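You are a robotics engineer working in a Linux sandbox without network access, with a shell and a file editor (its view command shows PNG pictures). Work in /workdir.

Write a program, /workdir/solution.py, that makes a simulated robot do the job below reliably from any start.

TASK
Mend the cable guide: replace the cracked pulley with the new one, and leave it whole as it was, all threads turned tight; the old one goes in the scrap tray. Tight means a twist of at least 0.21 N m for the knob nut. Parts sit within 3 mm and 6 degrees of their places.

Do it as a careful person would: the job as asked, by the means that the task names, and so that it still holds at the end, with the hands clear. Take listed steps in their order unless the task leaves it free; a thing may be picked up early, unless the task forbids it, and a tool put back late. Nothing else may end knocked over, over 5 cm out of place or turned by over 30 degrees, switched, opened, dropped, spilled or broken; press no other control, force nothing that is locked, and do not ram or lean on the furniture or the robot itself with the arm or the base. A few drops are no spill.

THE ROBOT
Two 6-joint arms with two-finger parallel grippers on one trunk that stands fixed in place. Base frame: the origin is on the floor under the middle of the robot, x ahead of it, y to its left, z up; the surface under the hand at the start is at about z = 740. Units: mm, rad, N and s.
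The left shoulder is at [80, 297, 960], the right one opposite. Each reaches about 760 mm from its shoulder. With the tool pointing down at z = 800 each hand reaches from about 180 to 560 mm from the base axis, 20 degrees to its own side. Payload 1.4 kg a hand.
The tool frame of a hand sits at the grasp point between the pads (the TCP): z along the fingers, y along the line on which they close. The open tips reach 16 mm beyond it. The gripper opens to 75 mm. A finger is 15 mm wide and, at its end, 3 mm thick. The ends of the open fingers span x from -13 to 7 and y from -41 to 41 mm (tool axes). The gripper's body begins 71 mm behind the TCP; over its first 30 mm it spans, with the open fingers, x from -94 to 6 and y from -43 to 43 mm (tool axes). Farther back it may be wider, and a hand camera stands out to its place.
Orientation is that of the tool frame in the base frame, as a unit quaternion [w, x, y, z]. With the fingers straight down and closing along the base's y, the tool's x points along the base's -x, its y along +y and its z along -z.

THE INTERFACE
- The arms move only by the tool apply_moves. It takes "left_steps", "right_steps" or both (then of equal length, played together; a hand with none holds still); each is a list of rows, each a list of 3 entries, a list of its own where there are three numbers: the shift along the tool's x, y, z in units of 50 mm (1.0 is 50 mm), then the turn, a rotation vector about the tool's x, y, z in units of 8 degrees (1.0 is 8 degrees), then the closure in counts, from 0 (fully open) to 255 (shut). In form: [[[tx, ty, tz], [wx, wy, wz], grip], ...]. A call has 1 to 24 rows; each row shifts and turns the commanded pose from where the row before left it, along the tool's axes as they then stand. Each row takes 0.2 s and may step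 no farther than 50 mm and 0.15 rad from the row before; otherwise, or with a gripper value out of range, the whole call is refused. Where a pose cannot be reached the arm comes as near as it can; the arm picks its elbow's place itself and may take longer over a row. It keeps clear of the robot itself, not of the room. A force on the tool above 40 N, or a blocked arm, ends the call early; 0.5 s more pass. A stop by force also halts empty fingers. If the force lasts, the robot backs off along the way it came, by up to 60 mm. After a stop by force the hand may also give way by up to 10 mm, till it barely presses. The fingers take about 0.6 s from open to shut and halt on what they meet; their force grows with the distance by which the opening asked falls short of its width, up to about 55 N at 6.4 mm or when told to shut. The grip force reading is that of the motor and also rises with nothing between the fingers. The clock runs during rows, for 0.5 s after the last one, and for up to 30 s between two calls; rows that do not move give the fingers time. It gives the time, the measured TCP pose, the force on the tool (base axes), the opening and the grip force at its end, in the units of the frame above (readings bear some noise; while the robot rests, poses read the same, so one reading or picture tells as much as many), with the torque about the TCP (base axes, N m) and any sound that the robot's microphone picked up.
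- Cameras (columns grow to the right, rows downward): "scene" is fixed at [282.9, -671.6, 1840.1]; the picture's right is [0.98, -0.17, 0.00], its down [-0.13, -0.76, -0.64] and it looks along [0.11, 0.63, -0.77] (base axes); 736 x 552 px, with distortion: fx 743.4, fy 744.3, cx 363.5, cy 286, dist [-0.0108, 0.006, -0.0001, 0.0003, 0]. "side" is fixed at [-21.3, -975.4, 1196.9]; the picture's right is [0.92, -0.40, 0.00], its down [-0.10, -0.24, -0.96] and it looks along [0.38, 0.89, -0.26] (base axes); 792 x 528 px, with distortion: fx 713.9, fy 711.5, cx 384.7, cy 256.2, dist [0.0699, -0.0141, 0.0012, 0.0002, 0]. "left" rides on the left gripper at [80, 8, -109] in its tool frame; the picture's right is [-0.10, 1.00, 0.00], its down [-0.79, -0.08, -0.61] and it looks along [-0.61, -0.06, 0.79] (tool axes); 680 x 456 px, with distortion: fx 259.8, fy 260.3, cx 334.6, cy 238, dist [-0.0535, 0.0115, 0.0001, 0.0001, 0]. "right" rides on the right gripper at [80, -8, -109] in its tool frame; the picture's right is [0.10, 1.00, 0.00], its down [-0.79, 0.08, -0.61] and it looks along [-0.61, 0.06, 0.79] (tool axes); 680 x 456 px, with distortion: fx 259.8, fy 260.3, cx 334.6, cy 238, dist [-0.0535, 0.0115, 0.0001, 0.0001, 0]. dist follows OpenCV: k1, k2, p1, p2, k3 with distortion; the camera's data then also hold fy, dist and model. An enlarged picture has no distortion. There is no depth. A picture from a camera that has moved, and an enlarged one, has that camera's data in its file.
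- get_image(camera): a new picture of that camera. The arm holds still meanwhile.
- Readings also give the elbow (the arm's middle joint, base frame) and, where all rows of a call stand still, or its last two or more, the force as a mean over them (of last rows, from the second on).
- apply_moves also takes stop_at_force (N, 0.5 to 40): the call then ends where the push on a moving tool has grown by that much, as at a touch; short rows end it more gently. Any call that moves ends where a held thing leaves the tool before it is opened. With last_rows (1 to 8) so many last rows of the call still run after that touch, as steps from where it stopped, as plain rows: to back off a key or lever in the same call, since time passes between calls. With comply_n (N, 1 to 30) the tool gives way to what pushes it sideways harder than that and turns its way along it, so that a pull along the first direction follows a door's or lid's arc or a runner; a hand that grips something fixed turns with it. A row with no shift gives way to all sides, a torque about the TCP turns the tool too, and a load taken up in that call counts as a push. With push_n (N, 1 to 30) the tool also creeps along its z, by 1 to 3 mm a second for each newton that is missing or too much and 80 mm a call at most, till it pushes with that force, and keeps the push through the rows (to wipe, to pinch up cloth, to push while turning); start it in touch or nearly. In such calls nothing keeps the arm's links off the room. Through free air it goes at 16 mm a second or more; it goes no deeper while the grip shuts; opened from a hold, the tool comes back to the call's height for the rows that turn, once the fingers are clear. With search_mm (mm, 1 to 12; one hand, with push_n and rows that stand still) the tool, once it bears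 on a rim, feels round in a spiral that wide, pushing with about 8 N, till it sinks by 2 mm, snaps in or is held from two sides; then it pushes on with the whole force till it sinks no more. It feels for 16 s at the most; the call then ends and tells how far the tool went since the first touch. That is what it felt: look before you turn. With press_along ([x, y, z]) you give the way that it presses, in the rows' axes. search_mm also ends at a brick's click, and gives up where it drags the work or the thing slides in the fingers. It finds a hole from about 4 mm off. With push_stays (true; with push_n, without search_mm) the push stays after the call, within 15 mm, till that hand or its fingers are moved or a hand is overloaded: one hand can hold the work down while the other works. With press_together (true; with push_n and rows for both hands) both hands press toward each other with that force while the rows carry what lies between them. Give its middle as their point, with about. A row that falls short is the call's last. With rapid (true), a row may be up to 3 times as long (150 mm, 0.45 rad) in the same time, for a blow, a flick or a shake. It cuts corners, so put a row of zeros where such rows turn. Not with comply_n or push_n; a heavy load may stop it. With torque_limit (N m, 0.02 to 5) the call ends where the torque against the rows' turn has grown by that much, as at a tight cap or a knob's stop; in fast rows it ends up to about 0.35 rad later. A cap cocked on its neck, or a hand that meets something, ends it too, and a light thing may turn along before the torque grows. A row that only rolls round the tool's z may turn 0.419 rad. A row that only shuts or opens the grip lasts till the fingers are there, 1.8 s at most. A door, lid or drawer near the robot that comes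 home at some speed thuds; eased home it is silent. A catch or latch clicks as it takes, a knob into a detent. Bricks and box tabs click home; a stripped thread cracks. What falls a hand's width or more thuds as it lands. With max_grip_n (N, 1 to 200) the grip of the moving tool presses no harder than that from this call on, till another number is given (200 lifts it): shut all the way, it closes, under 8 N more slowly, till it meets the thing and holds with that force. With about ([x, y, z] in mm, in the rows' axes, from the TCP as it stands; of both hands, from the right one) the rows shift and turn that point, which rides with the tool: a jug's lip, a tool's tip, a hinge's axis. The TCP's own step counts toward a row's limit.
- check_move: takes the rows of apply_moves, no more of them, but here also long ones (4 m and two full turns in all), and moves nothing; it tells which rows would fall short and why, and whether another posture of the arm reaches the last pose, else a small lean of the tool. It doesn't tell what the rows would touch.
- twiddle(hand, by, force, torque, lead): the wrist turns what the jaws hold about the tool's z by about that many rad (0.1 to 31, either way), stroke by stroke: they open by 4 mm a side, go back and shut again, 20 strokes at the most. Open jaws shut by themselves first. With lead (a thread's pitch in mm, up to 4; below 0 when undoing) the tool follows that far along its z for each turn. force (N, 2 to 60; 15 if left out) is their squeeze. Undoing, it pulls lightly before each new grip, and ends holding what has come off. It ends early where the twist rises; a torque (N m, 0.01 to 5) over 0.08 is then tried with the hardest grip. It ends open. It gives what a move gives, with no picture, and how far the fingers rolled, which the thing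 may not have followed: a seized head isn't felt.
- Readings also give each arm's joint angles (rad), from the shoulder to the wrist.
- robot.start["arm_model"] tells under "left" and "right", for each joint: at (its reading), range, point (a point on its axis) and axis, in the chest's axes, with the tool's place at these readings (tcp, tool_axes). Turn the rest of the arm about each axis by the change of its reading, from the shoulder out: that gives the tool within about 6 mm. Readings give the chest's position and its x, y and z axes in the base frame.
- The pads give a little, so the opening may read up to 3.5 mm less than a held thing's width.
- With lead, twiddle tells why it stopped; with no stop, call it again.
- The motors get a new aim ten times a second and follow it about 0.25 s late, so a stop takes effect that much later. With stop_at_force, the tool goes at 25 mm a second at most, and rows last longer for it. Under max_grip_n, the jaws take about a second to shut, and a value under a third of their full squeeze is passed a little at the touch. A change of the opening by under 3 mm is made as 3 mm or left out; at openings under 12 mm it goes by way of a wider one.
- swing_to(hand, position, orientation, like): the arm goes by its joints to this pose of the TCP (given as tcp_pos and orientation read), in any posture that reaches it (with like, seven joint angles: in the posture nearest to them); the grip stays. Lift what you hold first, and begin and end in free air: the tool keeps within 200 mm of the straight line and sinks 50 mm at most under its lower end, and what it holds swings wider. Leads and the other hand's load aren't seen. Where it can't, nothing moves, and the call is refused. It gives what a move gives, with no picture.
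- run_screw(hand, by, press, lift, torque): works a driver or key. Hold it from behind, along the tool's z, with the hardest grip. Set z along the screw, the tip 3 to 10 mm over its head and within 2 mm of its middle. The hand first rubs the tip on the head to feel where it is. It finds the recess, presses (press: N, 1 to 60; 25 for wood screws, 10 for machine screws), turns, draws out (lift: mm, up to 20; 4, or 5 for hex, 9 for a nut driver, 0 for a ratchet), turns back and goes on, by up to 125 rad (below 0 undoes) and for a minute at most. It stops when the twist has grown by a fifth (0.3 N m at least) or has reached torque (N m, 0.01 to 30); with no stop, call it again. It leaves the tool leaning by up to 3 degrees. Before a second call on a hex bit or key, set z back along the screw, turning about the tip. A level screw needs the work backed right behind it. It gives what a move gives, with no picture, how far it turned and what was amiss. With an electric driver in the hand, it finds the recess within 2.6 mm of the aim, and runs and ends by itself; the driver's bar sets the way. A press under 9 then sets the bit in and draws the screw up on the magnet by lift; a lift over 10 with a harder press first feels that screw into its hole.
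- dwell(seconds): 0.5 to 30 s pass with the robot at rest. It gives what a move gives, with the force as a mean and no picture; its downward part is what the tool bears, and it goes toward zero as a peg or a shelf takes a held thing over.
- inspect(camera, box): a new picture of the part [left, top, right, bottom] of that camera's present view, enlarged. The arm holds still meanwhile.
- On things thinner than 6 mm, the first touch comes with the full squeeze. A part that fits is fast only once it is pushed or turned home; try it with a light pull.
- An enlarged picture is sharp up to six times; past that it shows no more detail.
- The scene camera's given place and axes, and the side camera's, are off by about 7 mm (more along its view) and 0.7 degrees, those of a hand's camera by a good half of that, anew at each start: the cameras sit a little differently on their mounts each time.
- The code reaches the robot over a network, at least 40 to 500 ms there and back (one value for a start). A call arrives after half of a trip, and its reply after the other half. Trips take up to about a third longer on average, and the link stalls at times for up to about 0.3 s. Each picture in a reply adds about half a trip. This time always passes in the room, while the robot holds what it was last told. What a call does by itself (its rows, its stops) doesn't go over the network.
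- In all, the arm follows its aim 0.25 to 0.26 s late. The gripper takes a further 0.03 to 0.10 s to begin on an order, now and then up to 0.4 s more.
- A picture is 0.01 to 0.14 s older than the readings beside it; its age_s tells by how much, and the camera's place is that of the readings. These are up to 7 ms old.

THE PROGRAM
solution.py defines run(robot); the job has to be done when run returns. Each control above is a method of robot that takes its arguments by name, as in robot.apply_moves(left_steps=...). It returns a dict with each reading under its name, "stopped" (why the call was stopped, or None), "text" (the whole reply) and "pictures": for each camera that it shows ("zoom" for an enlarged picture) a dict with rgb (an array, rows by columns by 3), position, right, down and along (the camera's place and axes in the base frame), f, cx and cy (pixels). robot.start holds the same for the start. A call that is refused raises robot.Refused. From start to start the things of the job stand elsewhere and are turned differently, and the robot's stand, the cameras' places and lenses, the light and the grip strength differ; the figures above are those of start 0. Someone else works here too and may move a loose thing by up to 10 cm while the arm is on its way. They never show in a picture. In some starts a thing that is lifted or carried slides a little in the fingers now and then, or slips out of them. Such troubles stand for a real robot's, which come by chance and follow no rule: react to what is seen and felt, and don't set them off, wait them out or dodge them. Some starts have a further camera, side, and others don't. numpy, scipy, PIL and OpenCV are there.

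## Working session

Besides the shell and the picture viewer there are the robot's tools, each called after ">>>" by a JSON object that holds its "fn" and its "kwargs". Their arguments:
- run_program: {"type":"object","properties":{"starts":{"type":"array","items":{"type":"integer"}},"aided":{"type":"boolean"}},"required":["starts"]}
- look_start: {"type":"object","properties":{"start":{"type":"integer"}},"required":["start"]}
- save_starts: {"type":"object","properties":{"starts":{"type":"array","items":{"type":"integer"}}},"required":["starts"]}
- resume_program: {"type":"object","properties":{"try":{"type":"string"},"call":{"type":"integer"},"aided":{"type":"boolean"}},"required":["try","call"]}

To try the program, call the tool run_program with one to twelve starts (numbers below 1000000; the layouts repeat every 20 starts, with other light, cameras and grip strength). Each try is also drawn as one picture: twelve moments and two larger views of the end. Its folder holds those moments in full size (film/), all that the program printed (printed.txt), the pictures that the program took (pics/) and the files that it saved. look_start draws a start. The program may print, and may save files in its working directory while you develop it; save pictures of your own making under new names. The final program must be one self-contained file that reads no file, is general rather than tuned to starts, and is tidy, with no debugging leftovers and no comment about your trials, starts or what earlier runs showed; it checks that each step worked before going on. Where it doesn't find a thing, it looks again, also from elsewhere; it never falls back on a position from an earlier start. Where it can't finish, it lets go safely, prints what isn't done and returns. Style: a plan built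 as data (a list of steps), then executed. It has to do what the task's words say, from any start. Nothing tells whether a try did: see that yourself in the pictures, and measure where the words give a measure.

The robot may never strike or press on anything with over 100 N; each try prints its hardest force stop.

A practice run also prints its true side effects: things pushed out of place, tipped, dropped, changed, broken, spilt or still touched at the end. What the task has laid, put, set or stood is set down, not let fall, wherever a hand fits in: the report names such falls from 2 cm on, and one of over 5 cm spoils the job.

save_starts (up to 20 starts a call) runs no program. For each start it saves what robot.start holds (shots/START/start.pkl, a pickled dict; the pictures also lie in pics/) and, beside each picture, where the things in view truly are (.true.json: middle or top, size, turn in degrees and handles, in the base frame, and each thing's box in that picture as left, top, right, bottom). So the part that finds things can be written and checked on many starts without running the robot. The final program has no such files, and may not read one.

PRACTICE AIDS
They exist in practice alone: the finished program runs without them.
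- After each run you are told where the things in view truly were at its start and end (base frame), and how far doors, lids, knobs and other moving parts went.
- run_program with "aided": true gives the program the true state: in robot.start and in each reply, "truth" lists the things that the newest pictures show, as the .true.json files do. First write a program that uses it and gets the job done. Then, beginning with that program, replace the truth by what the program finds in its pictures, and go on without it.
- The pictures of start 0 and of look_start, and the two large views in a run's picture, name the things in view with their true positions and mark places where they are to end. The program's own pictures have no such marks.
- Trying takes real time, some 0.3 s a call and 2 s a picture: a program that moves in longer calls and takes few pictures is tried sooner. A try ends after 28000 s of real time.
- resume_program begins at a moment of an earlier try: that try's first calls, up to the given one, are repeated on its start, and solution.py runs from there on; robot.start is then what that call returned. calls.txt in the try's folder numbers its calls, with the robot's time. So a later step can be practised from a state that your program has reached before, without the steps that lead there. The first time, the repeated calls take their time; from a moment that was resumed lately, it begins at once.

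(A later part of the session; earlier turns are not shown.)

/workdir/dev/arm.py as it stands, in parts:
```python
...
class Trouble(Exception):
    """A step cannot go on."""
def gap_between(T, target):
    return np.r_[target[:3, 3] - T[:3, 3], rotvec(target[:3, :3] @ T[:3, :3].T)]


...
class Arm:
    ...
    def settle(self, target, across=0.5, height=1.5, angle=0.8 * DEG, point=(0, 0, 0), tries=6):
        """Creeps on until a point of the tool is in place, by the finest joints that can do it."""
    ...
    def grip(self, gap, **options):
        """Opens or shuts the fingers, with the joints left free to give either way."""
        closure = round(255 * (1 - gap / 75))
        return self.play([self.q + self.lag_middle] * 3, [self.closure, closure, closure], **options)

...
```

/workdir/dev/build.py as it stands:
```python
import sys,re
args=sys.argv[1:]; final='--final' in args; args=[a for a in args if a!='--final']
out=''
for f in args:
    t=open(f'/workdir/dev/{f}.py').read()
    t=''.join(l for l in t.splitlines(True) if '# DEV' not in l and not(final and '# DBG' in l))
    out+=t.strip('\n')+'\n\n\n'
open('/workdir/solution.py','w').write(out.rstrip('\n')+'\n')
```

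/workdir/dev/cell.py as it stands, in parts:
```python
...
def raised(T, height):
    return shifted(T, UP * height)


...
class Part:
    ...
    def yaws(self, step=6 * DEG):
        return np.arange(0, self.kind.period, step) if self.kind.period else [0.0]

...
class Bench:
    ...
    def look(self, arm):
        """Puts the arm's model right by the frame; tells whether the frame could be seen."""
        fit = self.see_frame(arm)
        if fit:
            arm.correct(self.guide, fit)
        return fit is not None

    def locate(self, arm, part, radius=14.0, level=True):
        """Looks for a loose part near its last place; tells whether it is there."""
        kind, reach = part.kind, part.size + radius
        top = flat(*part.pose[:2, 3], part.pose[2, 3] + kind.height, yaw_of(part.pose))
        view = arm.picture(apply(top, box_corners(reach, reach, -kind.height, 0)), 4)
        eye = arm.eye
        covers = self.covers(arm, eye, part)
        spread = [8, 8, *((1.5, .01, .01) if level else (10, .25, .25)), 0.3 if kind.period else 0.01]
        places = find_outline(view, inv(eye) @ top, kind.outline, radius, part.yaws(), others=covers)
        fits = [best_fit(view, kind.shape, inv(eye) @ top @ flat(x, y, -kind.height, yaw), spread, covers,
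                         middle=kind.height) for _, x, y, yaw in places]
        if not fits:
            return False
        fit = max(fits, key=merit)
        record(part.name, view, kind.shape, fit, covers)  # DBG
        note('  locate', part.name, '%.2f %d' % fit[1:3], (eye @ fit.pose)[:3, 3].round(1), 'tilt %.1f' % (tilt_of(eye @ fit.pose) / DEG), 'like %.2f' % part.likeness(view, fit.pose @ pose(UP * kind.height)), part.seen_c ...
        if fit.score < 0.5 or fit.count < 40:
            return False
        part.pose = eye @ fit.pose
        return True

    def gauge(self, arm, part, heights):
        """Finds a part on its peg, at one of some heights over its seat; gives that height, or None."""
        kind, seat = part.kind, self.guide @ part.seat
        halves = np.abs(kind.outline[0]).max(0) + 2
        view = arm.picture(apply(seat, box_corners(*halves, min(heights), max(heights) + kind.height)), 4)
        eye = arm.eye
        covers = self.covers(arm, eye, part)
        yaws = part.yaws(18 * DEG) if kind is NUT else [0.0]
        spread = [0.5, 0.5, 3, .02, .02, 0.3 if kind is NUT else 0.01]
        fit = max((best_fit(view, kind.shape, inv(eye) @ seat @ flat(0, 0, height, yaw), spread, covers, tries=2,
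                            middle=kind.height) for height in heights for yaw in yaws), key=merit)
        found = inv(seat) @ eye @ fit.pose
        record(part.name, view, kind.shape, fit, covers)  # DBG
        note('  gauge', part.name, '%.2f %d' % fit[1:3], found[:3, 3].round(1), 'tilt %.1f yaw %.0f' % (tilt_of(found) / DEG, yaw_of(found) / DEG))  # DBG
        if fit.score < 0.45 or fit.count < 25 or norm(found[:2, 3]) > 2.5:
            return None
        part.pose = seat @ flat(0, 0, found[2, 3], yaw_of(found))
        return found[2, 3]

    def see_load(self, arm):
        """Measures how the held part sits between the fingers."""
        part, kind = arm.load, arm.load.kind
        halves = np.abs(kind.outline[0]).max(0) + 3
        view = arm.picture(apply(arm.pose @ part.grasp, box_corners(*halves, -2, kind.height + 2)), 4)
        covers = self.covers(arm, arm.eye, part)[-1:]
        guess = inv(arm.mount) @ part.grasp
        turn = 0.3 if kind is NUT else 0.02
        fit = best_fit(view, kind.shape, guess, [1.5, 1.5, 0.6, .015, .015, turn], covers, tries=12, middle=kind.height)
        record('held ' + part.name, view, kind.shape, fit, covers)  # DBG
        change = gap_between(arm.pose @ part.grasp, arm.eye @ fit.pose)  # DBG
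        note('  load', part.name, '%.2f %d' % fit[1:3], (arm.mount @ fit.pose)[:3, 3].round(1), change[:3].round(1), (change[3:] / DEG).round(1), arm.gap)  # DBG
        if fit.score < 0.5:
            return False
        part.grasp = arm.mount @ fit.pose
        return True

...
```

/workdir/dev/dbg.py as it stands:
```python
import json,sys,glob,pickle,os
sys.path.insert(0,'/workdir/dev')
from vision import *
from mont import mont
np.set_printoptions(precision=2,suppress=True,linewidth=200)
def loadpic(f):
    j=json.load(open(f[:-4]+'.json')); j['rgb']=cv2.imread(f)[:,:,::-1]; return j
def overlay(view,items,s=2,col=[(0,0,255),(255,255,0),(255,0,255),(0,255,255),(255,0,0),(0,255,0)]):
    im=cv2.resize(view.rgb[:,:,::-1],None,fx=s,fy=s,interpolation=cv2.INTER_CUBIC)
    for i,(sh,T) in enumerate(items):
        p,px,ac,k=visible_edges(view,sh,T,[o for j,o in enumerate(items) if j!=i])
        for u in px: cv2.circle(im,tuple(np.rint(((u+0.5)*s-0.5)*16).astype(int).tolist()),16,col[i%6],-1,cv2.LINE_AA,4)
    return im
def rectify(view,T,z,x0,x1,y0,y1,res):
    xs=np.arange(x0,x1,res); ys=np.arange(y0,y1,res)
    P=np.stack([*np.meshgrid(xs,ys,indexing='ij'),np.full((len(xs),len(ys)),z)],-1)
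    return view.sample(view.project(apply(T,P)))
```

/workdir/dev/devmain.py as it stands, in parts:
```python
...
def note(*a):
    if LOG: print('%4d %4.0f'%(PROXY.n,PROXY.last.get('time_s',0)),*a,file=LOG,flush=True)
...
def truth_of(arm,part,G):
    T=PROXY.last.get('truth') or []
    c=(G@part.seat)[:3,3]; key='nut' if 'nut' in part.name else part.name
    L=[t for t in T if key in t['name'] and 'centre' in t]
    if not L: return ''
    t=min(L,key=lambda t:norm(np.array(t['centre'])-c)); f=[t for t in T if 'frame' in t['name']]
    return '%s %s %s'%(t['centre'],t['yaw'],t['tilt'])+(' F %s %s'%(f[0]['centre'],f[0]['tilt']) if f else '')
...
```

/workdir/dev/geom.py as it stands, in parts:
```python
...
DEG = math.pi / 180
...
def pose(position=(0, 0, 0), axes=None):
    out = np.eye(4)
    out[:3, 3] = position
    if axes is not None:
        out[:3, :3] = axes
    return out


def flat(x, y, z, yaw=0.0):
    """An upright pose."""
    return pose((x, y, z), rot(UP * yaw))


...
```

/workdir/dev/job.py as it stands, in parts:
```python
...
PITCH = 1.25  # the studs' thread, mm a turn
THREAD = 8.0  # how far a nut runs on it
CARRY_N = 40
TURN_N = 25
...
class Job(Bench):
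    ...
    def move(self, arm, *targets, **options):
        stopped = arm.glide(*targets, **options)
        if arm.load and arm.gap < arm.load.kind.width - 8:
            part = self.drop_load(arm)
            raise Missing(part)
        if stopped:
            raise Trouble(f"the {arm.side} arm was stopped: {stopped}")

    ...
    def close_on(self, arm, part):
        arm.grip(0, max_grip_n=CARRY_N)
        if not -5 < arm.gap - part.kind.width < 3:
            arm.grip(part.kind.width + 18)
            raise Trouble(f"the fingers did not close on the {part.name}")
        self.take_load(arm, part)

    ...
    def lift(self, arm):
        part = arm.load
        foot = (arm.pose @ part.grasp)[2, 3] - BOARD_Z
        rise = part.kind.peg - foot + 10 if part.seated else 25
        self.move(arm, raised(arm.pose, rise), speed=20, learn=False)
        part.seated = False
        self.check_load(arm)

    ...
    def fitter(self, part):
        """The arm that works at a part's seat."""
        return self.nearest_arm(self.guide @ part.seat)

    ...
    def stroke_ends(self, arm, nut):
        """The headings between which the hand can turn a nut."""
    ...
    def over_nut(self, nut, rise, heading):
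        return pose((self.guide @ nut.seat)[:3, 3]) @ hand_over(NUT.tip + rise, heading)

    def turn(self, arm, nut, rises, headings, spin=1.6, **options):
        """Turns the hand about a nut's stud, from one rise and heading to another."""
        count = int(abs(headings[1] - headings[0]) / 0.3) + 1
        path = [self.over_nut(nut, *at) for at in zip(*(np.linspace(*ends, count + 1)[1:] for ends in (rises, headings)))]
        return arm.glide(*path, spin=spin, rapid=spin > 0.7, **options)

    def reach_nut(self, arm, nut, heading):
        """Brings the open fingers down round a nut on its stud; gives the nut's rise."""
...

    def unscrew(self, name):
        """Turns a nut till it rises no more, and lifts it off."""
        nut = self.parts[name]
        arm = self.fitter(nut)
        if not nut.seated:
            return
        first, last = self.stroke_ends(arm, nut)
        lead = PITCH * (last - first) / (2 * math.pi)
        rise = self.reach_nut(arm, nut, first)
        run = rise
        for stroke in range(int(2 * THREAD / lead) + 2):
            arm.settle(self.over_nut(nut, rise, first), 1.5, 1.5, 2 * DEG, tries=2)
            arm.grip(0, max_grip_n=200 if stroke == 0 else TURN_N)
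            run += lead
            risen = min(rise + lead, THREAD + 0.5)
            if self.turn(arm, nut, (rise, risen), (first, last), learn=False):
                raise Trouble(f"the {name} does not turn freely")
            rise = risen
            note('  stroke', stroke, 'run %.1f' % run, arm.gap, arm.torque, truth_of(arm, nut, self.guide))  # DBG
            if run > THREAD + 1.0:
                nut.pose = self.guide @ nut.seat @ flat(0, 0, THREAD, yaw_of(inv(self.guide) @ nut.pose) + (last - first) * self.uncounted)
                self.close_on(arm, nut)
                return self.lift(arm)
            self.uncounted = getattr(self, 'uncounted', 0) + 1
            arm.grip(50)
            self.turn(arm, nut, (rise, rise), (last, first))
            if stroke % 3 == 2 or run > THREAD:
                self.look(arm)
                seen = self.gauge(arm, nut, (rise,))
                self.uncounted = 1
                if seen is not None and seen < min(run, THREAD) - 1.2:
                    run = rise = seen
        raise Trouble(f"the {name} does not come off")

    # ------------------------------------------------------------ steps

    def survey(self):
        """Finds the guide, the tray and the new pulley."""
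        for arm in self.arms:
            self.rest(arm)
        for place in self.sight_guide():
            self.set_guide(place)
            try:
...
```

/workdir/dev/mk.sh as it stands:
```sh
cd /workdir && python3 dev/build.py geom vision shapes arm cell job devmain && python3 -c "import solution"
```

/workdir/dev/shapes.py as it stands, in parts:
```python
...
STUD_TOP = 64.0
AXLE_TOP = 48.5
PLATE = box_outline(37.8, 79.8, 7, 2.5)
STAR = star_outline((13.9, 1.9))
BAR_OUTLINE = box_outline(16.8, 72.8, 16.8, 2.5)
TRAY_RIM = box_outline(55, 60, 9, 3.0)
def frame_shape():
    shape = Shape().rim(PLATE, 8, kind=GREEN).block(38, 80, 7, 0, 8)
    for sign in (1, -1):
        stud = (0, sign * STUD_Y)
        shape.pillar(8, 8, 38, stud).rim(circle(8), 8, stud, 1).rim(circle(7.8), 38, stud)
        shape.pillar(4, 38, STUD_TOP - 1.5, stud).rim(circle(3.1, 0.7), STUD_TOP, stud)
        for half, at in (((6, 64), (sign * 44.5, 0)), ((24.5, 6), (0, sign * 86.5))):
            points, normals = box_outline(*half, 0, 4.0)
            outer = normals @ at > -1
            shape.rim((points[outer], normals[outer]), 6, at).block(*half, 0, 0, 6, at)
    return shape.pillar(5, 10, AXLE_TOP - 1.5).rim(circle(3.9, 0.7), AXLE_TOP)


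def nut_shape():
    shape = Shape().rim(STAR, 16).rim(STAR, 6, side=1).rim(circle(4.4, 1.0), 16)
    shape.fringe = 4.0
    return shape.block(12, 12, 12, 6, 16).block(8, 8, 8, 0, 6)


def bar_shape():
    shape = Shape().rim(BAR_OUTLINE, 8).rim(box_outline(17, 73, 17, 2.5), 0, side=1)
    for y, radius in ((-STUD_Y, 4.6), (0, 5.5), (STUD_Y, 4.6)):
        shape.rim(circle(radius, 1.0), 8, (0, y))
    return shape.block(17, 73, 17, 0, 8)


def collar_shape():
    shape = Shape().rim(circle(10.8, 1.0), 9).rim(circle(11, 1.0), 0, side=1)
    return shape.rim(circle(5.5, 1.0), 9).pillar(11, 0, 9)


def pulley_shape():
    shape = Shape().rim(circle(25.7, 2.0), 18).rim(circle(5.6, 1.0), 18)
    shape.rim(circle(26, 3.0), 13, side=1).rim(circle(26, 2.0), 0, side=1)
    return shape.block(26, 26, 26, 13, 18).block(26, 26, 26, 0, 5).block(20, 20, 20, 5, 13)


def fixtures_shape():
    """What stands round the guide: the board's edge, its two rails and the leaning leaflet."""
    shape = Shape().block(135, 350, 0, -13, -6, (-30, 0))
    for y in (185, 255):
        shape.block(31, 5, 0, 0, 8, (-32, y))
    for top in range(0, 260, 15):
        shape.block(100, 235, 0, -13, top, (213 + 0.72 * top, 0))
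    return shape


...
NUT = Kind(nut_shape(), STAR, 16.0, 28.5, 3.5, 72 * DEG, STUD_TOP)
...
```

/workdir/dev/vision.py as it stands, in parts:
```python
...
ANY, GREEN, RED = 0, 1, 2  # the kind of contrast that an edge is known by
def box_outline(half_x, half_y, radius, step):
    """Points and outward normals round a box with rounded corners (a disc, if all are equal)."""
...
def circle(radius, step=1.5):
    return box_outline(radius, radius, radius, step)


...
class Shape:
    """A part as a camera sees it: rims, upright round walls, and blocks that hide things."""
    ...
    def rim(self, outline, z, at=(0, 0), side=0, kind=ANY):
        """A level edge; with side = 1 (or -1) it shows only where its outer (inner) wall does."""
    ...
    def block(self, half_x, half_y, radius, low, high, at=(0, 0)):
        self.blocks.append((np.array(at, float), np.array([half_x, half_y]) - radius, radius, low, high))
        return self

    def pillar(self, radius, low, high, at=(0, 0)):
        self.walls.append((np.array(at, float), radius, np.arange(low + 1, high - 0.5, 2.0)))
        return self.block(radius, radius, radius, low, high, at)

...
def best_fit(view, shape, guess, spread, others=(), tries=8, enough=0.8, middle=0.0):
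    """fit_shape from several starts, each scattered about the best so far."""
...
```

```bash
cd /workdir && python3 - <<'EOF'
p='dev/shapes.py'; t=open(p).read()
t=t.replace("PLATE = box_outline(37.8, 79.8, 7, 2.5)","PLATE = box_outline(38, 80, 7, 2.5)")
t=t.replace("rim(PLATE, 8, kind=GREEN).block(38, 80, 7, 0, 8)","rim(PLATE, 7.5, kind=GREEN).block(37.9, 79.9, 7, 0, 7.5)")
t=t.replace("circle(3.1, 0.7)","circle(3.0, 0.7)").replace("normals[outer]), 6, at)","normals[outer]), 6.1, at)").replace("AXLE_TOP = 48.5","AXLE_TOP = 48.3")
t=t.replace("rim(STAR, 16).rim(STAR, 6, side=1).rim(circle(4.4, 1.0), 16)","rim(STAR, 15.6).rim(STAR, 6.2, side=1).rim(circle(4.5, 1.0), 15.9)")
t=t.replace("shape.fringe = 4.0","shape.fringe = 4.5").replace("block(12, 12, 12, 6, 16).block(8, 8, 8, 0, 6)","block(11.5, 11.5, 11.5, 6.5, 15.5).block(4, 4, 4, 0, 6)")
old=t[t.index("def pulley_shape"):t.index("def fixtures_shape")]
new='''def pulley_shape():
    shape = Shape().rim(circle(26, 2.0), 17.3).rim(circle(5.25, 1.0), 17.4)
    for z in (12.9, 5.3, 1.0):
        shape.rim(circle(26, 3.5), z, side=1)
    return shape.block(25.9, 25.9, 25.9, 13, 17.3).block(25.9, 25.9, 25.9, 1, 5.3).block(20, 20, 20, 5, 13)


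'''
t=t.replace(old,new)
t=t.replace("BAR_OUTLINE = box_outline(16.8, 72.8, 16.8, 2.5)","BAR_OUTLINE = box_outline(17, 73, 17, 2.5)").replace("rim(BAR_OUTLINE, 8).rim(box_outline(17, 73, 17, 2.5), 0, side=1)","rim(BAR_OUTLINE, 7.4).rim(BAR_OUTLINE, 0.6, side=1)").replace("block(17, 73, 17, 0, 8)","block(16.9, 72.9, 16.9, 0.6, 7.4)")
t=t.replace("rim(circle(10.8, 1.0), 9).rim(circle(11, 1.0), 0, side=1)","rim(circle(11, 1.0), 8.5).rim(circle(11, 1.0), 0.5, side=1)").replace("rim(circle(5.5, 1.0), 9).pillar(11, 0, 9)","rim(circle(5.3, 1.0), 8.6).pillar(11, 0.5, 8.5)")
open(p,'w').write(t)

p='dev/cell.py'; t=open(p).read()
t=t.replace("if fit.score < 0.5 or fit.count < 40:","if fit.score < 0.4 or fit.count < 40:").replace("if fit.score < 0.45 or fit.count < 25","if fit.score < 0.3 or fit.count < 25").replace("        if fit.score < 0.5:\n","        if fit.score < 0.3:\n")
t=t.replace('''        turn = 0.3 if kind is NUT else 0.02
        fit = best_fit(view, kind.shape, guess, [1.5, 1.5, 0.6, .015, .015, turn], covers, tries=12, middle=kind.height)
''','''        spread = [1.5, 1.5, 0.8, .015, .015, 0.3 if kind is NUT else 0.02]
        fit = max((best_fit(view, kind.shape, guess @ flat(0, 0, 0, yaw), spread, covers, tries=9, middle=kind.height)
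                   for yaw in (part.yaws(18 * DEG) if kind is NUT else [0.0])), key=merit)
''')
open(p,'w').write(t)

p='dev/job.py'; t=open(p).read()
t=t.replace("THREAD = 8.0","THREAD = 7.5")
old=t[t.index("    def unscrew(self"):t.index("    # ------------------------------------------------------------ steps")]
new='''    def unscrew(self, name):
        """Turns a nut off its thread and lifts it from the stud."""
        nut = self.parts[name]
        if not nut.seated:
            return
        arm = self.fitter(nut)
        first, last = self.stroke_ends(arm, nut)
        lead = PITCH * (last - first) / (2 * math.pi)
        run = self.reach_nut(arm, nut, first)
        for stroke in range(int(2 * THREAD / lead) + 2):
            rise, risen = min(run, THREAD), min(run + lead, THREAD + 0.5)
            arm.settle(self.over_nut(nut, rise, first), 1.5, 1.5, 2 * DEG, tries=2)
            arm.grip(0, max_grip_n=200 if stroke == 0 else TURN_N)
            if self.turn(arm, nut, (rise, risen), (first, last), learn=False):
                raise Trouble(f"the {name} does not turn freely")
            run += lead
            note('  stroke', stroke, 'run %.1f' % run, arm.gap, arm.torque, truth_of(arm, nut, self.guide))  # DBG
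            if stroke == 8 and name == 'left nut': self.comes_off(arm, nut, risen)  # DBG
            if run > THREAD + 0.6 and self.comes_off(arm, nut, risen):
                return self.lift(arm)
            arm.grip(50)
            self.turn(arm, nut, (risen, risen), (last, first))
            if stroke % 3 == 2:
                self.look(arm)
                seen = self.gauge(arm, nut, (risen,))
                if seen is not None and seen < THREAD - 1:
                    run = seen
        raise Trouble(f"the {name} does not come off")

    def comes_off(self, arm, nut, rise):
        """Pulls lightly on a nut; keeps hold of it if it slides up its stud."""
        seat, start = self.guide @ nut.seat, arm.pose
        nut.pose = raised(seat, rise)
        self.close_on(arm, nut)
        self.move(arm, raised(start, 5), speed=10, learn=False)
        note('  pull', gap_between(arm.pose, raised(start, 5))[:3].round(1), arm.force, truth_of(arm, nut, self.guide))  # DBG
        if self.look(arm) and self.see_load(arm) and (arm.pose @ nut.grasp)[2, 3] - seat[2, 3] > THREAD + 2:
            return True
        self.move(arm, raised(arm.pose, start[2, 3] - arm.pose[2, 3]), speed=10, learn=False)
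        arm.load, nut.grasp, nut.pose = None, None, raised(seat, rise)
        return False

'''
t=t.replace(old,new)
open(p,'w').write(t)
EOF
sh dev/mk.sh
```

```text
(no output)
```

>>> {"fn": "run_program", "kwargs": {"starts": [4,9,0,12,1,15], "aided": true}}

```text
start 4: the program ran to its end; ended at 449 s after 217 calls; force stops 0; side effects: none; picture: runs/012_start4/film.png
truly, at the start (base frame, mm): new pulley middle [461.0, 334.0, 762.0], turned 151.0 degrees; cover bar middle [382.0, 65.0, 795.0], turned -90.0 degrees; knob nut middle [382.0, 121.0, 807.0], turned -90.0 degrees; knob nut middle [382.0, 9.0, 807.0], turned -90.0 degrees; cracked pulley middle [382.0, 65.0, 772.0], turned -90.0 degrees; guide scrap top [422.0, -215.0, 757.0], turned -90.0 degrees; guide frame middle [382.0, 65.0, 785.0], turned -90.0 degrees; guide parts board middle [352.0, 65.0, 751.0], turned -90.0 degrees; scrap tray middle [422.0, -215.0, 768.0], turned -90.0 degrees; guide leaflet middle [595.0, 49.0, 873.0], turned -91.0 degrees
truly, at the end (base frame, mm): new pulley middle [461.0, 334.0, 762.0], turned 151.0 degrees; bronze collar middle [383.0, 64.0, 786.0], turned -90.0 degrees; cover bar middle [319.0, 60.0, 762.0], turned -90.0 degrees; knob nut middle [393.0, 198.0, 761.0], turned -80.0 degrees; knob nut middle [393.0, -69.0, 761.0], turned 63.0 degrees; cracked pulley middle [383.0, 64.0, 772.0], turned -90.0 degrees; guide scrap top [422.0, -215.0, 757.0], turned -90.0 degrees; guide parts board middle [352.0, 65.0, 751.0], turned -90.0 degrees; guide frame middle [383.0, 64.0, 785.0], turned -90.0 degrees; guide leaflet middle [595.0, 49.0, 873.0], turned -91.0 degrees; scrap tray middle [422.0, -215.0, 768.0], turned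 -90.0 degrees
FAILED ('set_aside', 'cover bar') Missing('the cover bar is not where it was')
wall 910

start 9: the program ran to its end; ended at 559 s after 230 calls; force stops 0; side effects: none; picture: runs/012_start9/film.png
truly, at the start (base frame, mm): new pulley middle [352.0, 393.0, 749.0], turned -33.0 degrees; cover bar middle [332.0, 15.0, 795.0], turned -90.0 degrees; knob nut middle [332.0, 71.0, 807.0], turned -90.0 degrees; knob nut middle [332.0, -41.0, 807.0], turned -90.0 degrees; cracked pulley middle [332.0, 15.0, 772.0], turned -90.0 degrees; guide scrap top [372.0, -265.0, 757.0], turned -90.0 degrees; guide frame middle [332.0, 15.0, 785.0], turned -90.0 degrees; scrap tray middle [372.0, -265.0, 768.0], turned -90.0 degrees; guide parts board middle [302.0, 15.0, 751.0], turned -90.0 degrees; guide leaflet middle [543.0, 24.0, 873.0], turned -90.0 degrees
truly, at the end (base frame, mm): new pulley middle [352.0, 393.0, 749.0], turned -33.0 degrees; bronze collar middle [331.0, 15.0, 786.0], turned -90.0 degrees; cover bar middle [256.0, 14.0, 757.0], turned -88.0 degrees; knob nut middle [343.0, 147.0, 761.0], turned 86.0 degrees; knob nut middle [341.0, -121.0, 761.0], turned -100.0 degrees; cracked pulley middle [331.0, 15.0, 772.0], turned -90.0 degrees; guide scrap top [372.0, -265.0, 757.0], turned -90.0 degrees; guide parts board middle [302.0, 15.0, 751.0], turned -90.0 degrees; guide frame middle [331.0, 15.0, 785.0], turned -90.0 degrees; scrap tray middle [372.0, -265.0, 768.0], turned -90.0 degrees; guide leaflet middle [543.0, 24.0, 873.0], turned -90.0 degrees
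FAILED ('set_aside', 'cover bar') Missing('the cover bar is not where it was')
wall 993

start 0: the program ran to its end; ended at 426 s after 185 calls; force stops 0; side effects: guide nut1 is still touched; picture: runs/012_start0/film.png
truly, at the start (base frame, mm): new pulley middle [546.0, 449.0, 762.0], turned 58.0 degrees; cover bar middle [482.0, 115.0, 795.0], turned -90.0 degrees; knob nut middle [482.0, 171.0, 807.0], turned -90.0 degrees; knob nut middle [482.0, 59.0, 807.0], turned -90.0 degrees; cracked pulley middle [482.0, 115.0, 772.0], turned -90.0 degrees; guide scrap top [522.0, -165.0, 757.0], turned -90.0 degrees; guide parts board middle [452.0, 115.0, 751.0], turned -90.0 degrees; guide frame middle [482.0, 115.0, 785.0], turned -90.0 degrees; scrap tray middle [522.0, -165.0, 768.0], turned -90.0 degrees; guide leaflet middle [691.0, 115.0, 873.0], turned -90.0 degrees
truly, at the end (base frame, mm): new pulley middle [515.0, 406.0, 762.0], turned 56.0 degrees; cover bar middle [481.0, 114.0, 795.0], turned -89.0 degrees; knob nut middle [492.0, 249.0, 761.0], turned -77.0 degrees; knob nut middle [478.0, -21.0, 800.0], turned 65.0 degrees; cracked pulley middle [481.0, 115.0, 772.0], turned -90.0 degrees; guide scrap top [522.0, -165.0, 757.0], turned -90.0 degrees; guide frame middle [481.0, 115.0, 785.0], turned -90.0 degrees; guide parts board middle [452.0, 115.0, 751.0], turned -90.0 degrees; scrap tray middle [522.0, -165.0, 768.0], turned -90.0 degrees; guide leaflet middle [691.0, 115.0, 873.0], turned -90.0 degrees
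FAILED ('set_aside', 'right nut') Trouble('the left hand cannot get at the right nut')
wall 888

start 12: the program ran to its end; ended at 532 s after 260 calls; force stops 0; side effects: none; picture: runs/012_start12/film.png
truly, at the start (base frame, mm): new pulley middle [449.0, 488.0, 756.0], turned 91.0 degrees; cover bar middle [432.0, 115.0, 795.0], turned -90.0 degrees; knob nut middle [432.0, 171.0, 807.0], turned -90.0 degrees; knob nut middle [432.0, 59.0, 807.0], turned -90.0 degrees; cracked pulley middle [432.0, 115.0, 772.0], turned -90.0 degrees; guide scrap top [472.0, -165.0, 757.0], turned -90.0 degrees; guide parts board middle [402.0, 115.0, 751.0], turned -90.0 degrees; guide frame middle [432.0, 115.0, 785.0], turned -90.0 degrees; scrap tray middle [472.0, -165.0, 768.0], turned -90.0 degrees; guide leaflet middle [641.0, 115.0, 873.0], turned -90.0 degrees
truly, at the end (base frame, mm): new pulley middle [449.0, 488.0, 756.0], turned 91.0 degrees; bronze collar middle [382.0, -21.0, 758.0], turned -110.0 degrees; cover bar middle [332.0, 114.0, 757.0], turned -89.0 degrees; knob nut middle [440.0, 249.0, 761.0], turned -79.0 degrees; knob nut middle [441.0, -22.0, 761.0], turned 65.0 degrees; cracked pulley middle [472.0, -163.0, 766.0], turned -120.0 degrees; guide scrap top [471.0, -161.0, 757.0], turned -90.0 degrees; scrap tray middle [471.0, -161.0, 768.0], turned -90.0 degrees; guide frame middle [431.0, 115.0, 785.0], turned -90.0 degrees; guide parts board middle [402.0, 115.0, 751.0], turned -90.0 degrees; guide leaflet middle [641.0, 115.0, 873.0], turned -90.0 degrees
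FAILED ('fetch', 'new pulley') Missing('the new pulley is not where it was')
wall 980

start 1: the program ran to its end; ended at 32 s after 19 calls; force stops 0; side effects: none; picture: runs/012_start1/film.png
truly, at the start (base frame, mm): new pulley middle [294.0, 207.0, 762.0], turned -54.0 degrees; cover bar middle [332.0, -85.0, 795.0], turned -90.0 degrees; knob nut middle [332.0, -29.0, 807.0], turned -90.0 degrees; knob nut middle [332.0, -141.0, 807.0], turned -90.0 degrees; cracked pulley middle [332.0, -85.0, 772.0], turned -90.0 degrees; guide scrap top [372.0, -365.0, 757.0], turned -90.0 degrees; scrap tray middle [372.0, -365.0, 768.0], turned -90.0 degrees; guide frame middle [332.0, -85.0, 785.0], turned -90.0 degrees; guide parts board middle [302.0, -85.0, 751.0], turned -90.0 degrees; guide leaflet middle [541.0, -85.0, 873.0], turned -90.0 degrees
truly, at the end (base frame, mm): new pulley middle [294.0, 207.0, 762.0], turned -54.0 degrees; cover bar middle [332.0, -85.0, 795.0], turned -90.0 degrees; knob nut middle [332.0, -29.0, 807.0], turned -90.0 degrees; knob nut middle [332.0, -141.0, 807.0], turned -90.0 degrees; cracked pulley middle [332.0, -85.0, 772.0], turned -90.0 degrees; guide scrap top [372.0, -365.0, 757.0], turned -90.0 degrees; guide frame middle [332.0, -85.0, 785.0], turned -90.0 degrees; guide parts board middle [302.0, -85.0, 751.0], turned -90.0 degrees; scrap tray middle [372.0, -365.0, 768.0], turned -90.0 degrees; guide leaflet middle [541.0, -85.0, 873.0], turned -90.0 degrees
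FAILED ('survey',) Trouble('the new pulley cannot be found')
wall 48

start 15: the program ran to its end; ended at 718 s after 316 calls; force stops 0; side effects: guide pulley is still touched; picture: runs/012_start15/film.png
truly, at the start (base frame, mm): new pulley middle [570.0, 256.0, 762.0], turned 66.0 degrees; cover bar middle [482.0, -35.0, 795.0], turned -90.0 degrees; knob nut middle [482.0, 21.0, 807.0], turned -90.0 degrees; knob nut middle [482.0, -91.0, 807.0], turned -90.0 degrees; cracked pulley middle [482.0, -35.0, 772.0], turned -90.0 degrees; guide scrap top [522.0, -315.0, 757.0], turned -90.0 degrees; scrap tray middle [522.0, -315.0, 768.0], turned -90.0 degrees; guide parts board middle [452.0, -35.0, 751.0], turned -90.0 degrees; guide frame middle [482.0, -35.0, 785.0], turned -90.0 degrees; guide leaflet middle [691.0, -35.0, 873.0], turned -90.0 degrees
truly, at the end (base frame, mm): new pulley middle [376.0, 100.0, 786.0], turned 36.0 degrees; bronze collar middle [433.0, -170.0, 758.0], turned -101.0 degrees; cover bar middle [383.0, -37.0, 757.0], turned -89.0 degrees; knob nut middle [492.0, 99.0, 761.0], turned 85.0 degrees; knob nut middle [495.0, -168.0, 761.0], turned 145.0 degrees; cracked pulley middle [518.0, -317.0, 766.0], turned -149.0 degrees; guide scrap top [522.0, -321.0, 757.0], turned -90.0 degrees; guide parts board middle [452.0, -35.0, 751.0], turned -90.0 degrees; guide frame middle [483.0, -35.0, 785.0], turned -89.0 degrees; guide leaflet middle [691.0, -35.0, 873.0], turned -90.0 degrees; scrap tray middle [522.0, -321.0, 768.0], turned -90.0 degrees
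FAILED ('mount', 'new pulley') Trouble('the new pulley is not seen in the fingers')
wall 1503
```

```bash
cd /workdir && f(){ grep -v '^  \|^    \|stroke\|Traceback' $1 | grep -v xxxx; }; show(){ awk -v a=$2 '$1>=a' runs/$1/log.txt | grep -v 'stroke\|File\|\^\|~~' | grep -E '^ *[0-9]+ +[0-9]+ ' | cut -c1-140; }; echo == 4; grep -A3 pull runs/012_start4/log.txt | grep -v 'STEP\|stroke\|sight' | cut -c1-140 | sed -n 4,18p; show 012_start4 198; echo == 9; show 012_start9 212; echo == 1; show 012_start1 14; echo == 12; show 012_start12 236
```

```text
== 4
--
  72  152   pull [0.5 0.  4.2] [ 0.9  0.4 -7.5] [383.0, 120.0, 814.0] -74.0 0 F [382.0, 64.0, 785.0] 0
  73    0   look 0.81 196 [-0.1  1.3 -1.2] [ 0.2 -0.3 -0.1] [0.2 0.2 0.3]
  74    0   load left nut 0.60 96 [ 1.7  0.2 18.8] [-0.6 -1.2  0.5] [-0.5  0.5 -1.2] 27.9
  78    0   look 0.75 229 [ 0.6 -0.7  0.6] [-0.1  0.1 -0.2] [0.3 0.2 0.5]
--
  97  204   pull [-0.2  0.3  2.2] [ 0.1 -0.9 -4.9] [383.0, 120.0, 817.0] 15.0 1 F [382.0, 64.0, 785.0] 0
  98    0   look 0.80 199 [-0.6  0.8 -1.1] [0.2 0.1 0.2] [0.2 0.2 0.3]
  99    0   load left nut 0.69 94 [ 2.7  0.1 21.2] [-0.3 -0.6  0.5] [ 0.5 -0.6 15. ] 27.9
 101    0   load left nut 0.70 95 [ 2.7  0.  21.1] [ 0.1 -0.1  0. ] [-0.2 -0.6 -0.1] 27.9
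--
 181  382   pull [-0.5  0.5  3.9] [-2.1 -2.2 -4.4] [383.0, 9.0, 816.0] -29.0 1 F [383.0, 64.0, 785.0] 0
 182    0   look 0.59 295 [-3.1  2.3 -2. ] [0.5 0.8 0.1] [0.3 0.2 0.3]
 183    0   load right nut 0.67 97 [ 2.3  0.1 20.6] [ 2.1 -1.6 -0. ] [ 0.5 -0.4 43.4] 27.9
 190  400   pull [-0.2  0.1  2.5] [-0.7  0.5 -4.7] [384.0, 9.0, 819.0] 175.0 2 F [383.0, 64.0, 785.0] 0
 198    0   load right nut 0.73 98 [ 3.2 -0.  19.7] [ 0.1 -0.  -0. ] [-0.3 -0.1 -0.1] 28.2
 200  416   set down [-0.2 -0.2 -0.3]
 203    0   locate right nut 0.75 112 [396.4 -77.4 753. ] tilt 0.1 like 0.74 (-0.54, 0.43)
 203    0 STEP 5 set_aside cover bar wall 860
 207    0   look 0.64 368 [-0.4  0.9  0.2] [ 0.1 -0.1 -0.1] [0.2 0.2 0.2]
 209    0   look 0.66 332 [0.5 0.2 0.5] [-0.1 -0.2 -0. ] [0.2 0.2 0.2]
 213  441   at grasp [ 0.1  0.9 -0.6]
 216    0   load cover bar 0.61 216 [ 3.4 -0.1 18.5] [-0.2  0.8 -0.2] [-0.1  0.2 -0. ] 32.9
 217  449   !! apply_moves stopped in row 6 (left hand): the held thing left the tool; the commanded pose is now the measured one
 217  449 Traceback (most recent call last):
== 9
 212    0   look 0.69 286 [-4.5 -1.6 -1.2] [ 0.4 -0.4 -0.3] [0.3 0.3 0.5]
 213    0   load right nut 0.65 97 [ 1.1 -0.1 19.4] [-0.3 -0.3  0.3] [-0.6  0.2 -0.3] 27.5
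 215  524   set down [-0.5  1.1  0.7]
 218    0   locate right nut 0.77 111 [ 347.1 -122.1  751.6] tilt 0.2 like 0.56 (-0.36, 0.44)
 218    0 STEP 5 set_aside cover bar wall 961
 222    0   look 0.64 376 [-0.4  1.6 -0.8] [0.1 0.1 0.1] [0.2 0.2 0.2]
 224    0   look 0.63 334 [0.5 0.7 0.5] [-0.1 -0.2  0.1] [0.2 0.2 0.2]
 226  550   at grasp [ 0.2  0.1 -0.4]
 229    0   load cover bar 0.72 218 [ 1.  -0.1 19.1] [-0.1 -0.7 -0.6] [-0.1  0.2 -0. ] 33.0
 230  559   !! apply_moves stopped in row 6 (left hand): the held thing left the tool; the commanded pose is now the measured one
 230  559 Traceback (most recent call last):
== 1
  14    0   tray [(0.6808562874794006, np.float64(41.42392975386246), np.float64(-84.57385658080251), np.float64(0.0))]
  17    0   sight new pulley [(0.18, array([ 313., -139.])), (0.07, array([244., -37.])), (0.06, array([333., 400.])), (0.05, array([345., 4
  19    0   locate new pulley 0.25 125 [ 311.  -136.5  754.4] tilt 8.8 like 0.57 (0.1, 0.32)
  19    0 Traceback (most recent call last):
== 12
 237    0   look 0.67 530 [ 4.7 -3.1 -0.5] [-0.1 -0.2 -0.4] [0.2 0.2 0.2]
 239    0   look 0.63 510 [-0.1  1.   0.3] [ 0. -0.  0.] [0.2 0.2 0.2]
 241  497   at grasp [-0.8  0.1  0.7]
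 244    0   load cracked pulley 0.64 147 [ 2.6  0.  17.8] [-0.  0. -0.] [ 0.   0.2 -0. ] 50.8
 246    0   tray [(0.7468664050102234, np.float64(-22.43796195000883), np.float64(8.629985365388013), np.float64(-0.10471975511965978))]
 248    0   tray [(0.707024097442627, np.float64(0.0), np.float64(-3.451994146155205), np.float64(0.0))]
 250    0   look 0.60 418 [-3.2  1.1 -3.3] [0.8 0.8 0. ] [0.3 0.4 0.4]
 251    0   load cracked pulley 0.66 147 [ 2.6  0.  17.7] [-0.  0.  0.] [ 0.  0. -0.] 50.8
 253  518   set down [-0.5 -0.  -0.3]
 256    0   locate cracked pulley 0.84 166 [ 448.2 -160.2  756.6] tilt 0.4 like 0.15 (0.95, 0.38)
 256    0 STEP 8 fetch new pulley wall 972
 260    0   locate new pulley 0.40 157 [471.6 491.5 753.3] tilt 13.7 like 0.83 (0.52, 0.27)
 260    0 Traceback (most recent call last):
```

```bash
cd /workdir && show(){ awk -v a=$2 '$1>=a' runs/$1/log.txt | grep -v 'stroke\|File\|\^\|~~' | grep -E '^ *[0-9]+ +[0-9]+ ' | cut -c1-140; }; echo == 15; show 012_start15 205
```

```text
== 15
 207  502   pull [ 0.4 -0.5  2.3] [-3.  -0.7 -4.9] [484.0, -91.0, 817.0] -100.0 1 F [483.0, -35.0, 785.0] 0
 208    0   look 0.62 297 [ 0.1 -0.1 -0. ] [ 0.2  0.  -0.2] [0.3 0.2 0.4]
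 209    0   load right nut 0.70 96 [ 2.6  0.1 22. ] [ 0.6 -0.9 -0.7] [ 0.4 -0.1 43.4] 28.1
 211    0   load right nut 0.67 96 [ 2.6  0.1 22.1] [-0.  0. -0.] [ 0.  -0.1  0.1] 28.1
 211    0 STEP 4 set_aside right nut wall 1163
 214    0   look 0.67 366 [ 0.1 -1.8  0.6] [ 0.1  0.2 -0.6] [0.3 0.2 0.3]
 215    0   load right nut 0.68 96 [ 2.8  0.2 21.9] [-0.2 -0.   0.2] [0.1 0.4 0.2] 28.1
 217  523   set down [-1.3  0.8 -1.8]
 220    0   locate right nut 0.75 112 [ 491.8 -160.8  755.4] tilt 0.2 like 0.63 (-0.42, 0.4)
 220    0 STEP 5 set_aside cover bar wall 1209
 223    0   look 0.69 384 [-2.4 -0.8  0.9] [-0.2 -0.1  0.4] [0.2 0.2 0.2]
 225    0   look 0.64 350 [ 1.1 -1.3  1.2] [-0.1 -0.1  0. ] [0.2 0.2 0.2]
 228  544   at grasp [-0.7 -0.3  0.2]
 231    0   load cover bar 0.62 218 [ 0.6  0.1 19. ] [-0.1  1.  -0.3] [ 0.1 -0.1  0.1] 32.9
 233    0   look 0.74 524 [ 0.4 -0.6  1.3] [-0.   0.1  0. ] [0.2 0.2 0.2]
 234    0   load cover bar 0.66 219 [ 0.4  0.1 19.5] [-0.   0.3 -0.4] [ 0.2 -0.2 -0. ] 32.9
 236  559   set down [ 0.2  0.3 -0.7]
 239    0   locate cover bar 0.82 236 [384.7 -22.5 753.1] tilt 0.5 like 0.87 (0.59, 0.39)
 239    0 STEP 6 set_aside collar wall 1276
 242    0   look 0.74 550 [ 0.1 -0.3 -0.1] [ 0.1 -0.  -0.1] [0.2 0.2 0.2]
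 244    0   look 0.74 465 [-1.   2.5  0.2] [-0.1 -0.1  0.3] [0.2 0.2 0.2]
 248  582   at grasp [ 0.5  0.7 -0.5]
 251    0   load collar 0.56 98 [-0.9  0.1 18.6] [1.4 0.8 0.9] [ 0.4 -0.   0. ] 20.9
 253    0   look 0.68 288 [-0.6  0.5 -3.1] [ 0.2 -0.1 -0.1] [0.4 0.3 0.5]
 254    0   load collar 0.69 96 [-0.9  0.1 18.6] [-0.  0.  0.] [-0.1 -0.1  0. ] 20.9
 256  597   set down [-0.3  0.5  0.5]
 259    0   locate collar 0.80 135 [ 428.7 -157.5  753.3] tilt 0.1 like 0.70 (0.27, -0.54)
 259    0 STEP 7 scrap cracked pulley wall 1365
 262    0   look 0.72 564 [ 0.3 -0.1  1.1] [0.1 0.1 0.1] [0.2 0.2 0.2]
 264    0   look 0.71 538 [ 0.  -0.2 -0.2] [-0.1  0.1  0. ] [0.2 0.2 0.2]
 269  621   at grasp [ 1.   0.8 -0.2]
 272    0   load cracked pulley 0.72 144 [-0.9  0.1 18.4] [0.5 1.  0.9] [ 0.3  0.  -0. ] 50.7
 274    0   tray [(0.7887855172157288, np.float64(-13.80797658462082), np.float64(0.0), np.float64(0.0))]
 276    0   tray [(0.7035036087036133, np.float64(-1.7259970730776024), np.float64(0.0), np.float64(0.0))]
 278    0   load cracked pulley 0.72 144 [-0.8  0.1 18.3] [-0.1 -0.   0.1] [ 0.   0.1 -0. ] 50.7
 280  643   set down [-1.1 -0.6 -1.7]
 283    0   locate cracked pulley 0.80 163 [ 507.7 -311.4  760.1] tilt 0.3 like 0.19 (0.95, 0.33)
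 283    0 STEP 8 fetch new pulley wall 1425
 287    0   locate new pulley 0.83 163 [579.2 265.  753.1] tilt 0.4 like 0.72 (0.28, 0.3)
 289    0   locate new pulley 0.84 163 [579.9 264.8 753.7] tilt 0.4 like 0.70 (0.25, 0.3)
 291  667   at grasp [ 0.1  0.3 -0.4]
 294    0   load new pulley 0.78 143 [ 1.1  0.  18.1] [1.1 0.  1.1] [ 0.1 -0.2 -0. ] 51.0
 296    0   look 0.71 209 [-3.8  1.1  3.5] [-0.1  0.3 -0. ] [0.6 0.5 0.6]
 297    0   load new pulley 0.65 144 [ 1.1  0.  18.1] [-0. -0.  0.] [-0.   0.1 -0. ] 51.0
 299  684   set down [-0.3  0.5 -2.2]
 302    0   locate new pulley 0.86 163 [378.8 113.2 755. ] tilt 0.3 like 0.94 (0.52, 0.35)
 302    0 STEP 9 mount new pulley wall 1474
 307    0   look 0.72 351 [ 0.6 -0.7  0.4] [ 0.1 -0.3 -0.1] [0.4 0.4 0.4]
 308    0   locate new pulley 0.85 163 [381.  114.6 753.7] tilt 0.2 like 0.95 (0.5, 0.4)
 310    0   look 0.75 277 [-0.4 -1.   0.6] [-0.3  0.   0.1] [0.5 0.4 0.4]
 311    0   locate new pulley 0.85 163 [380.7 114.6 754.2] tilt 0.3 like 0.95 (0.51, 0.41)
 313  712   at grasp [-0.5 -0.2 -0.6]
 316    0   load new pulley 0.25 145 [ 2.4 -0.2 19.5] [ 0.1 -0.2 -0.3] [ 0.8 -1.1 -0. ] 50.5
 316    0 Traceback (most recent call last):
```

```bash
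cd /workdir && grep -h 'load cover\|locate cover' runs/012_start12/log.txt | cut -c1-120; python3 dev/ov.py 012_start4 216 182 012_start15 316 251 012_start12 260 250
```

```text
 200    0   load cover bar 0.69 216 [ 0.2 -0.1 18.6] [-0.2 -1.1 -0.5] [-0.2  0.1 -0.4] 32.8
 203    0   load cover bar 0.69 216 [ 0.2 -0.1 18.5] [-0.   0.   0.1] [-0.   0.2  0. ] 32.8
 208    0   locate cover bar 0.80 237 [330.4 126.1 752.7] tilt 0.3 like 0.89 (0.55, 0.4)
```

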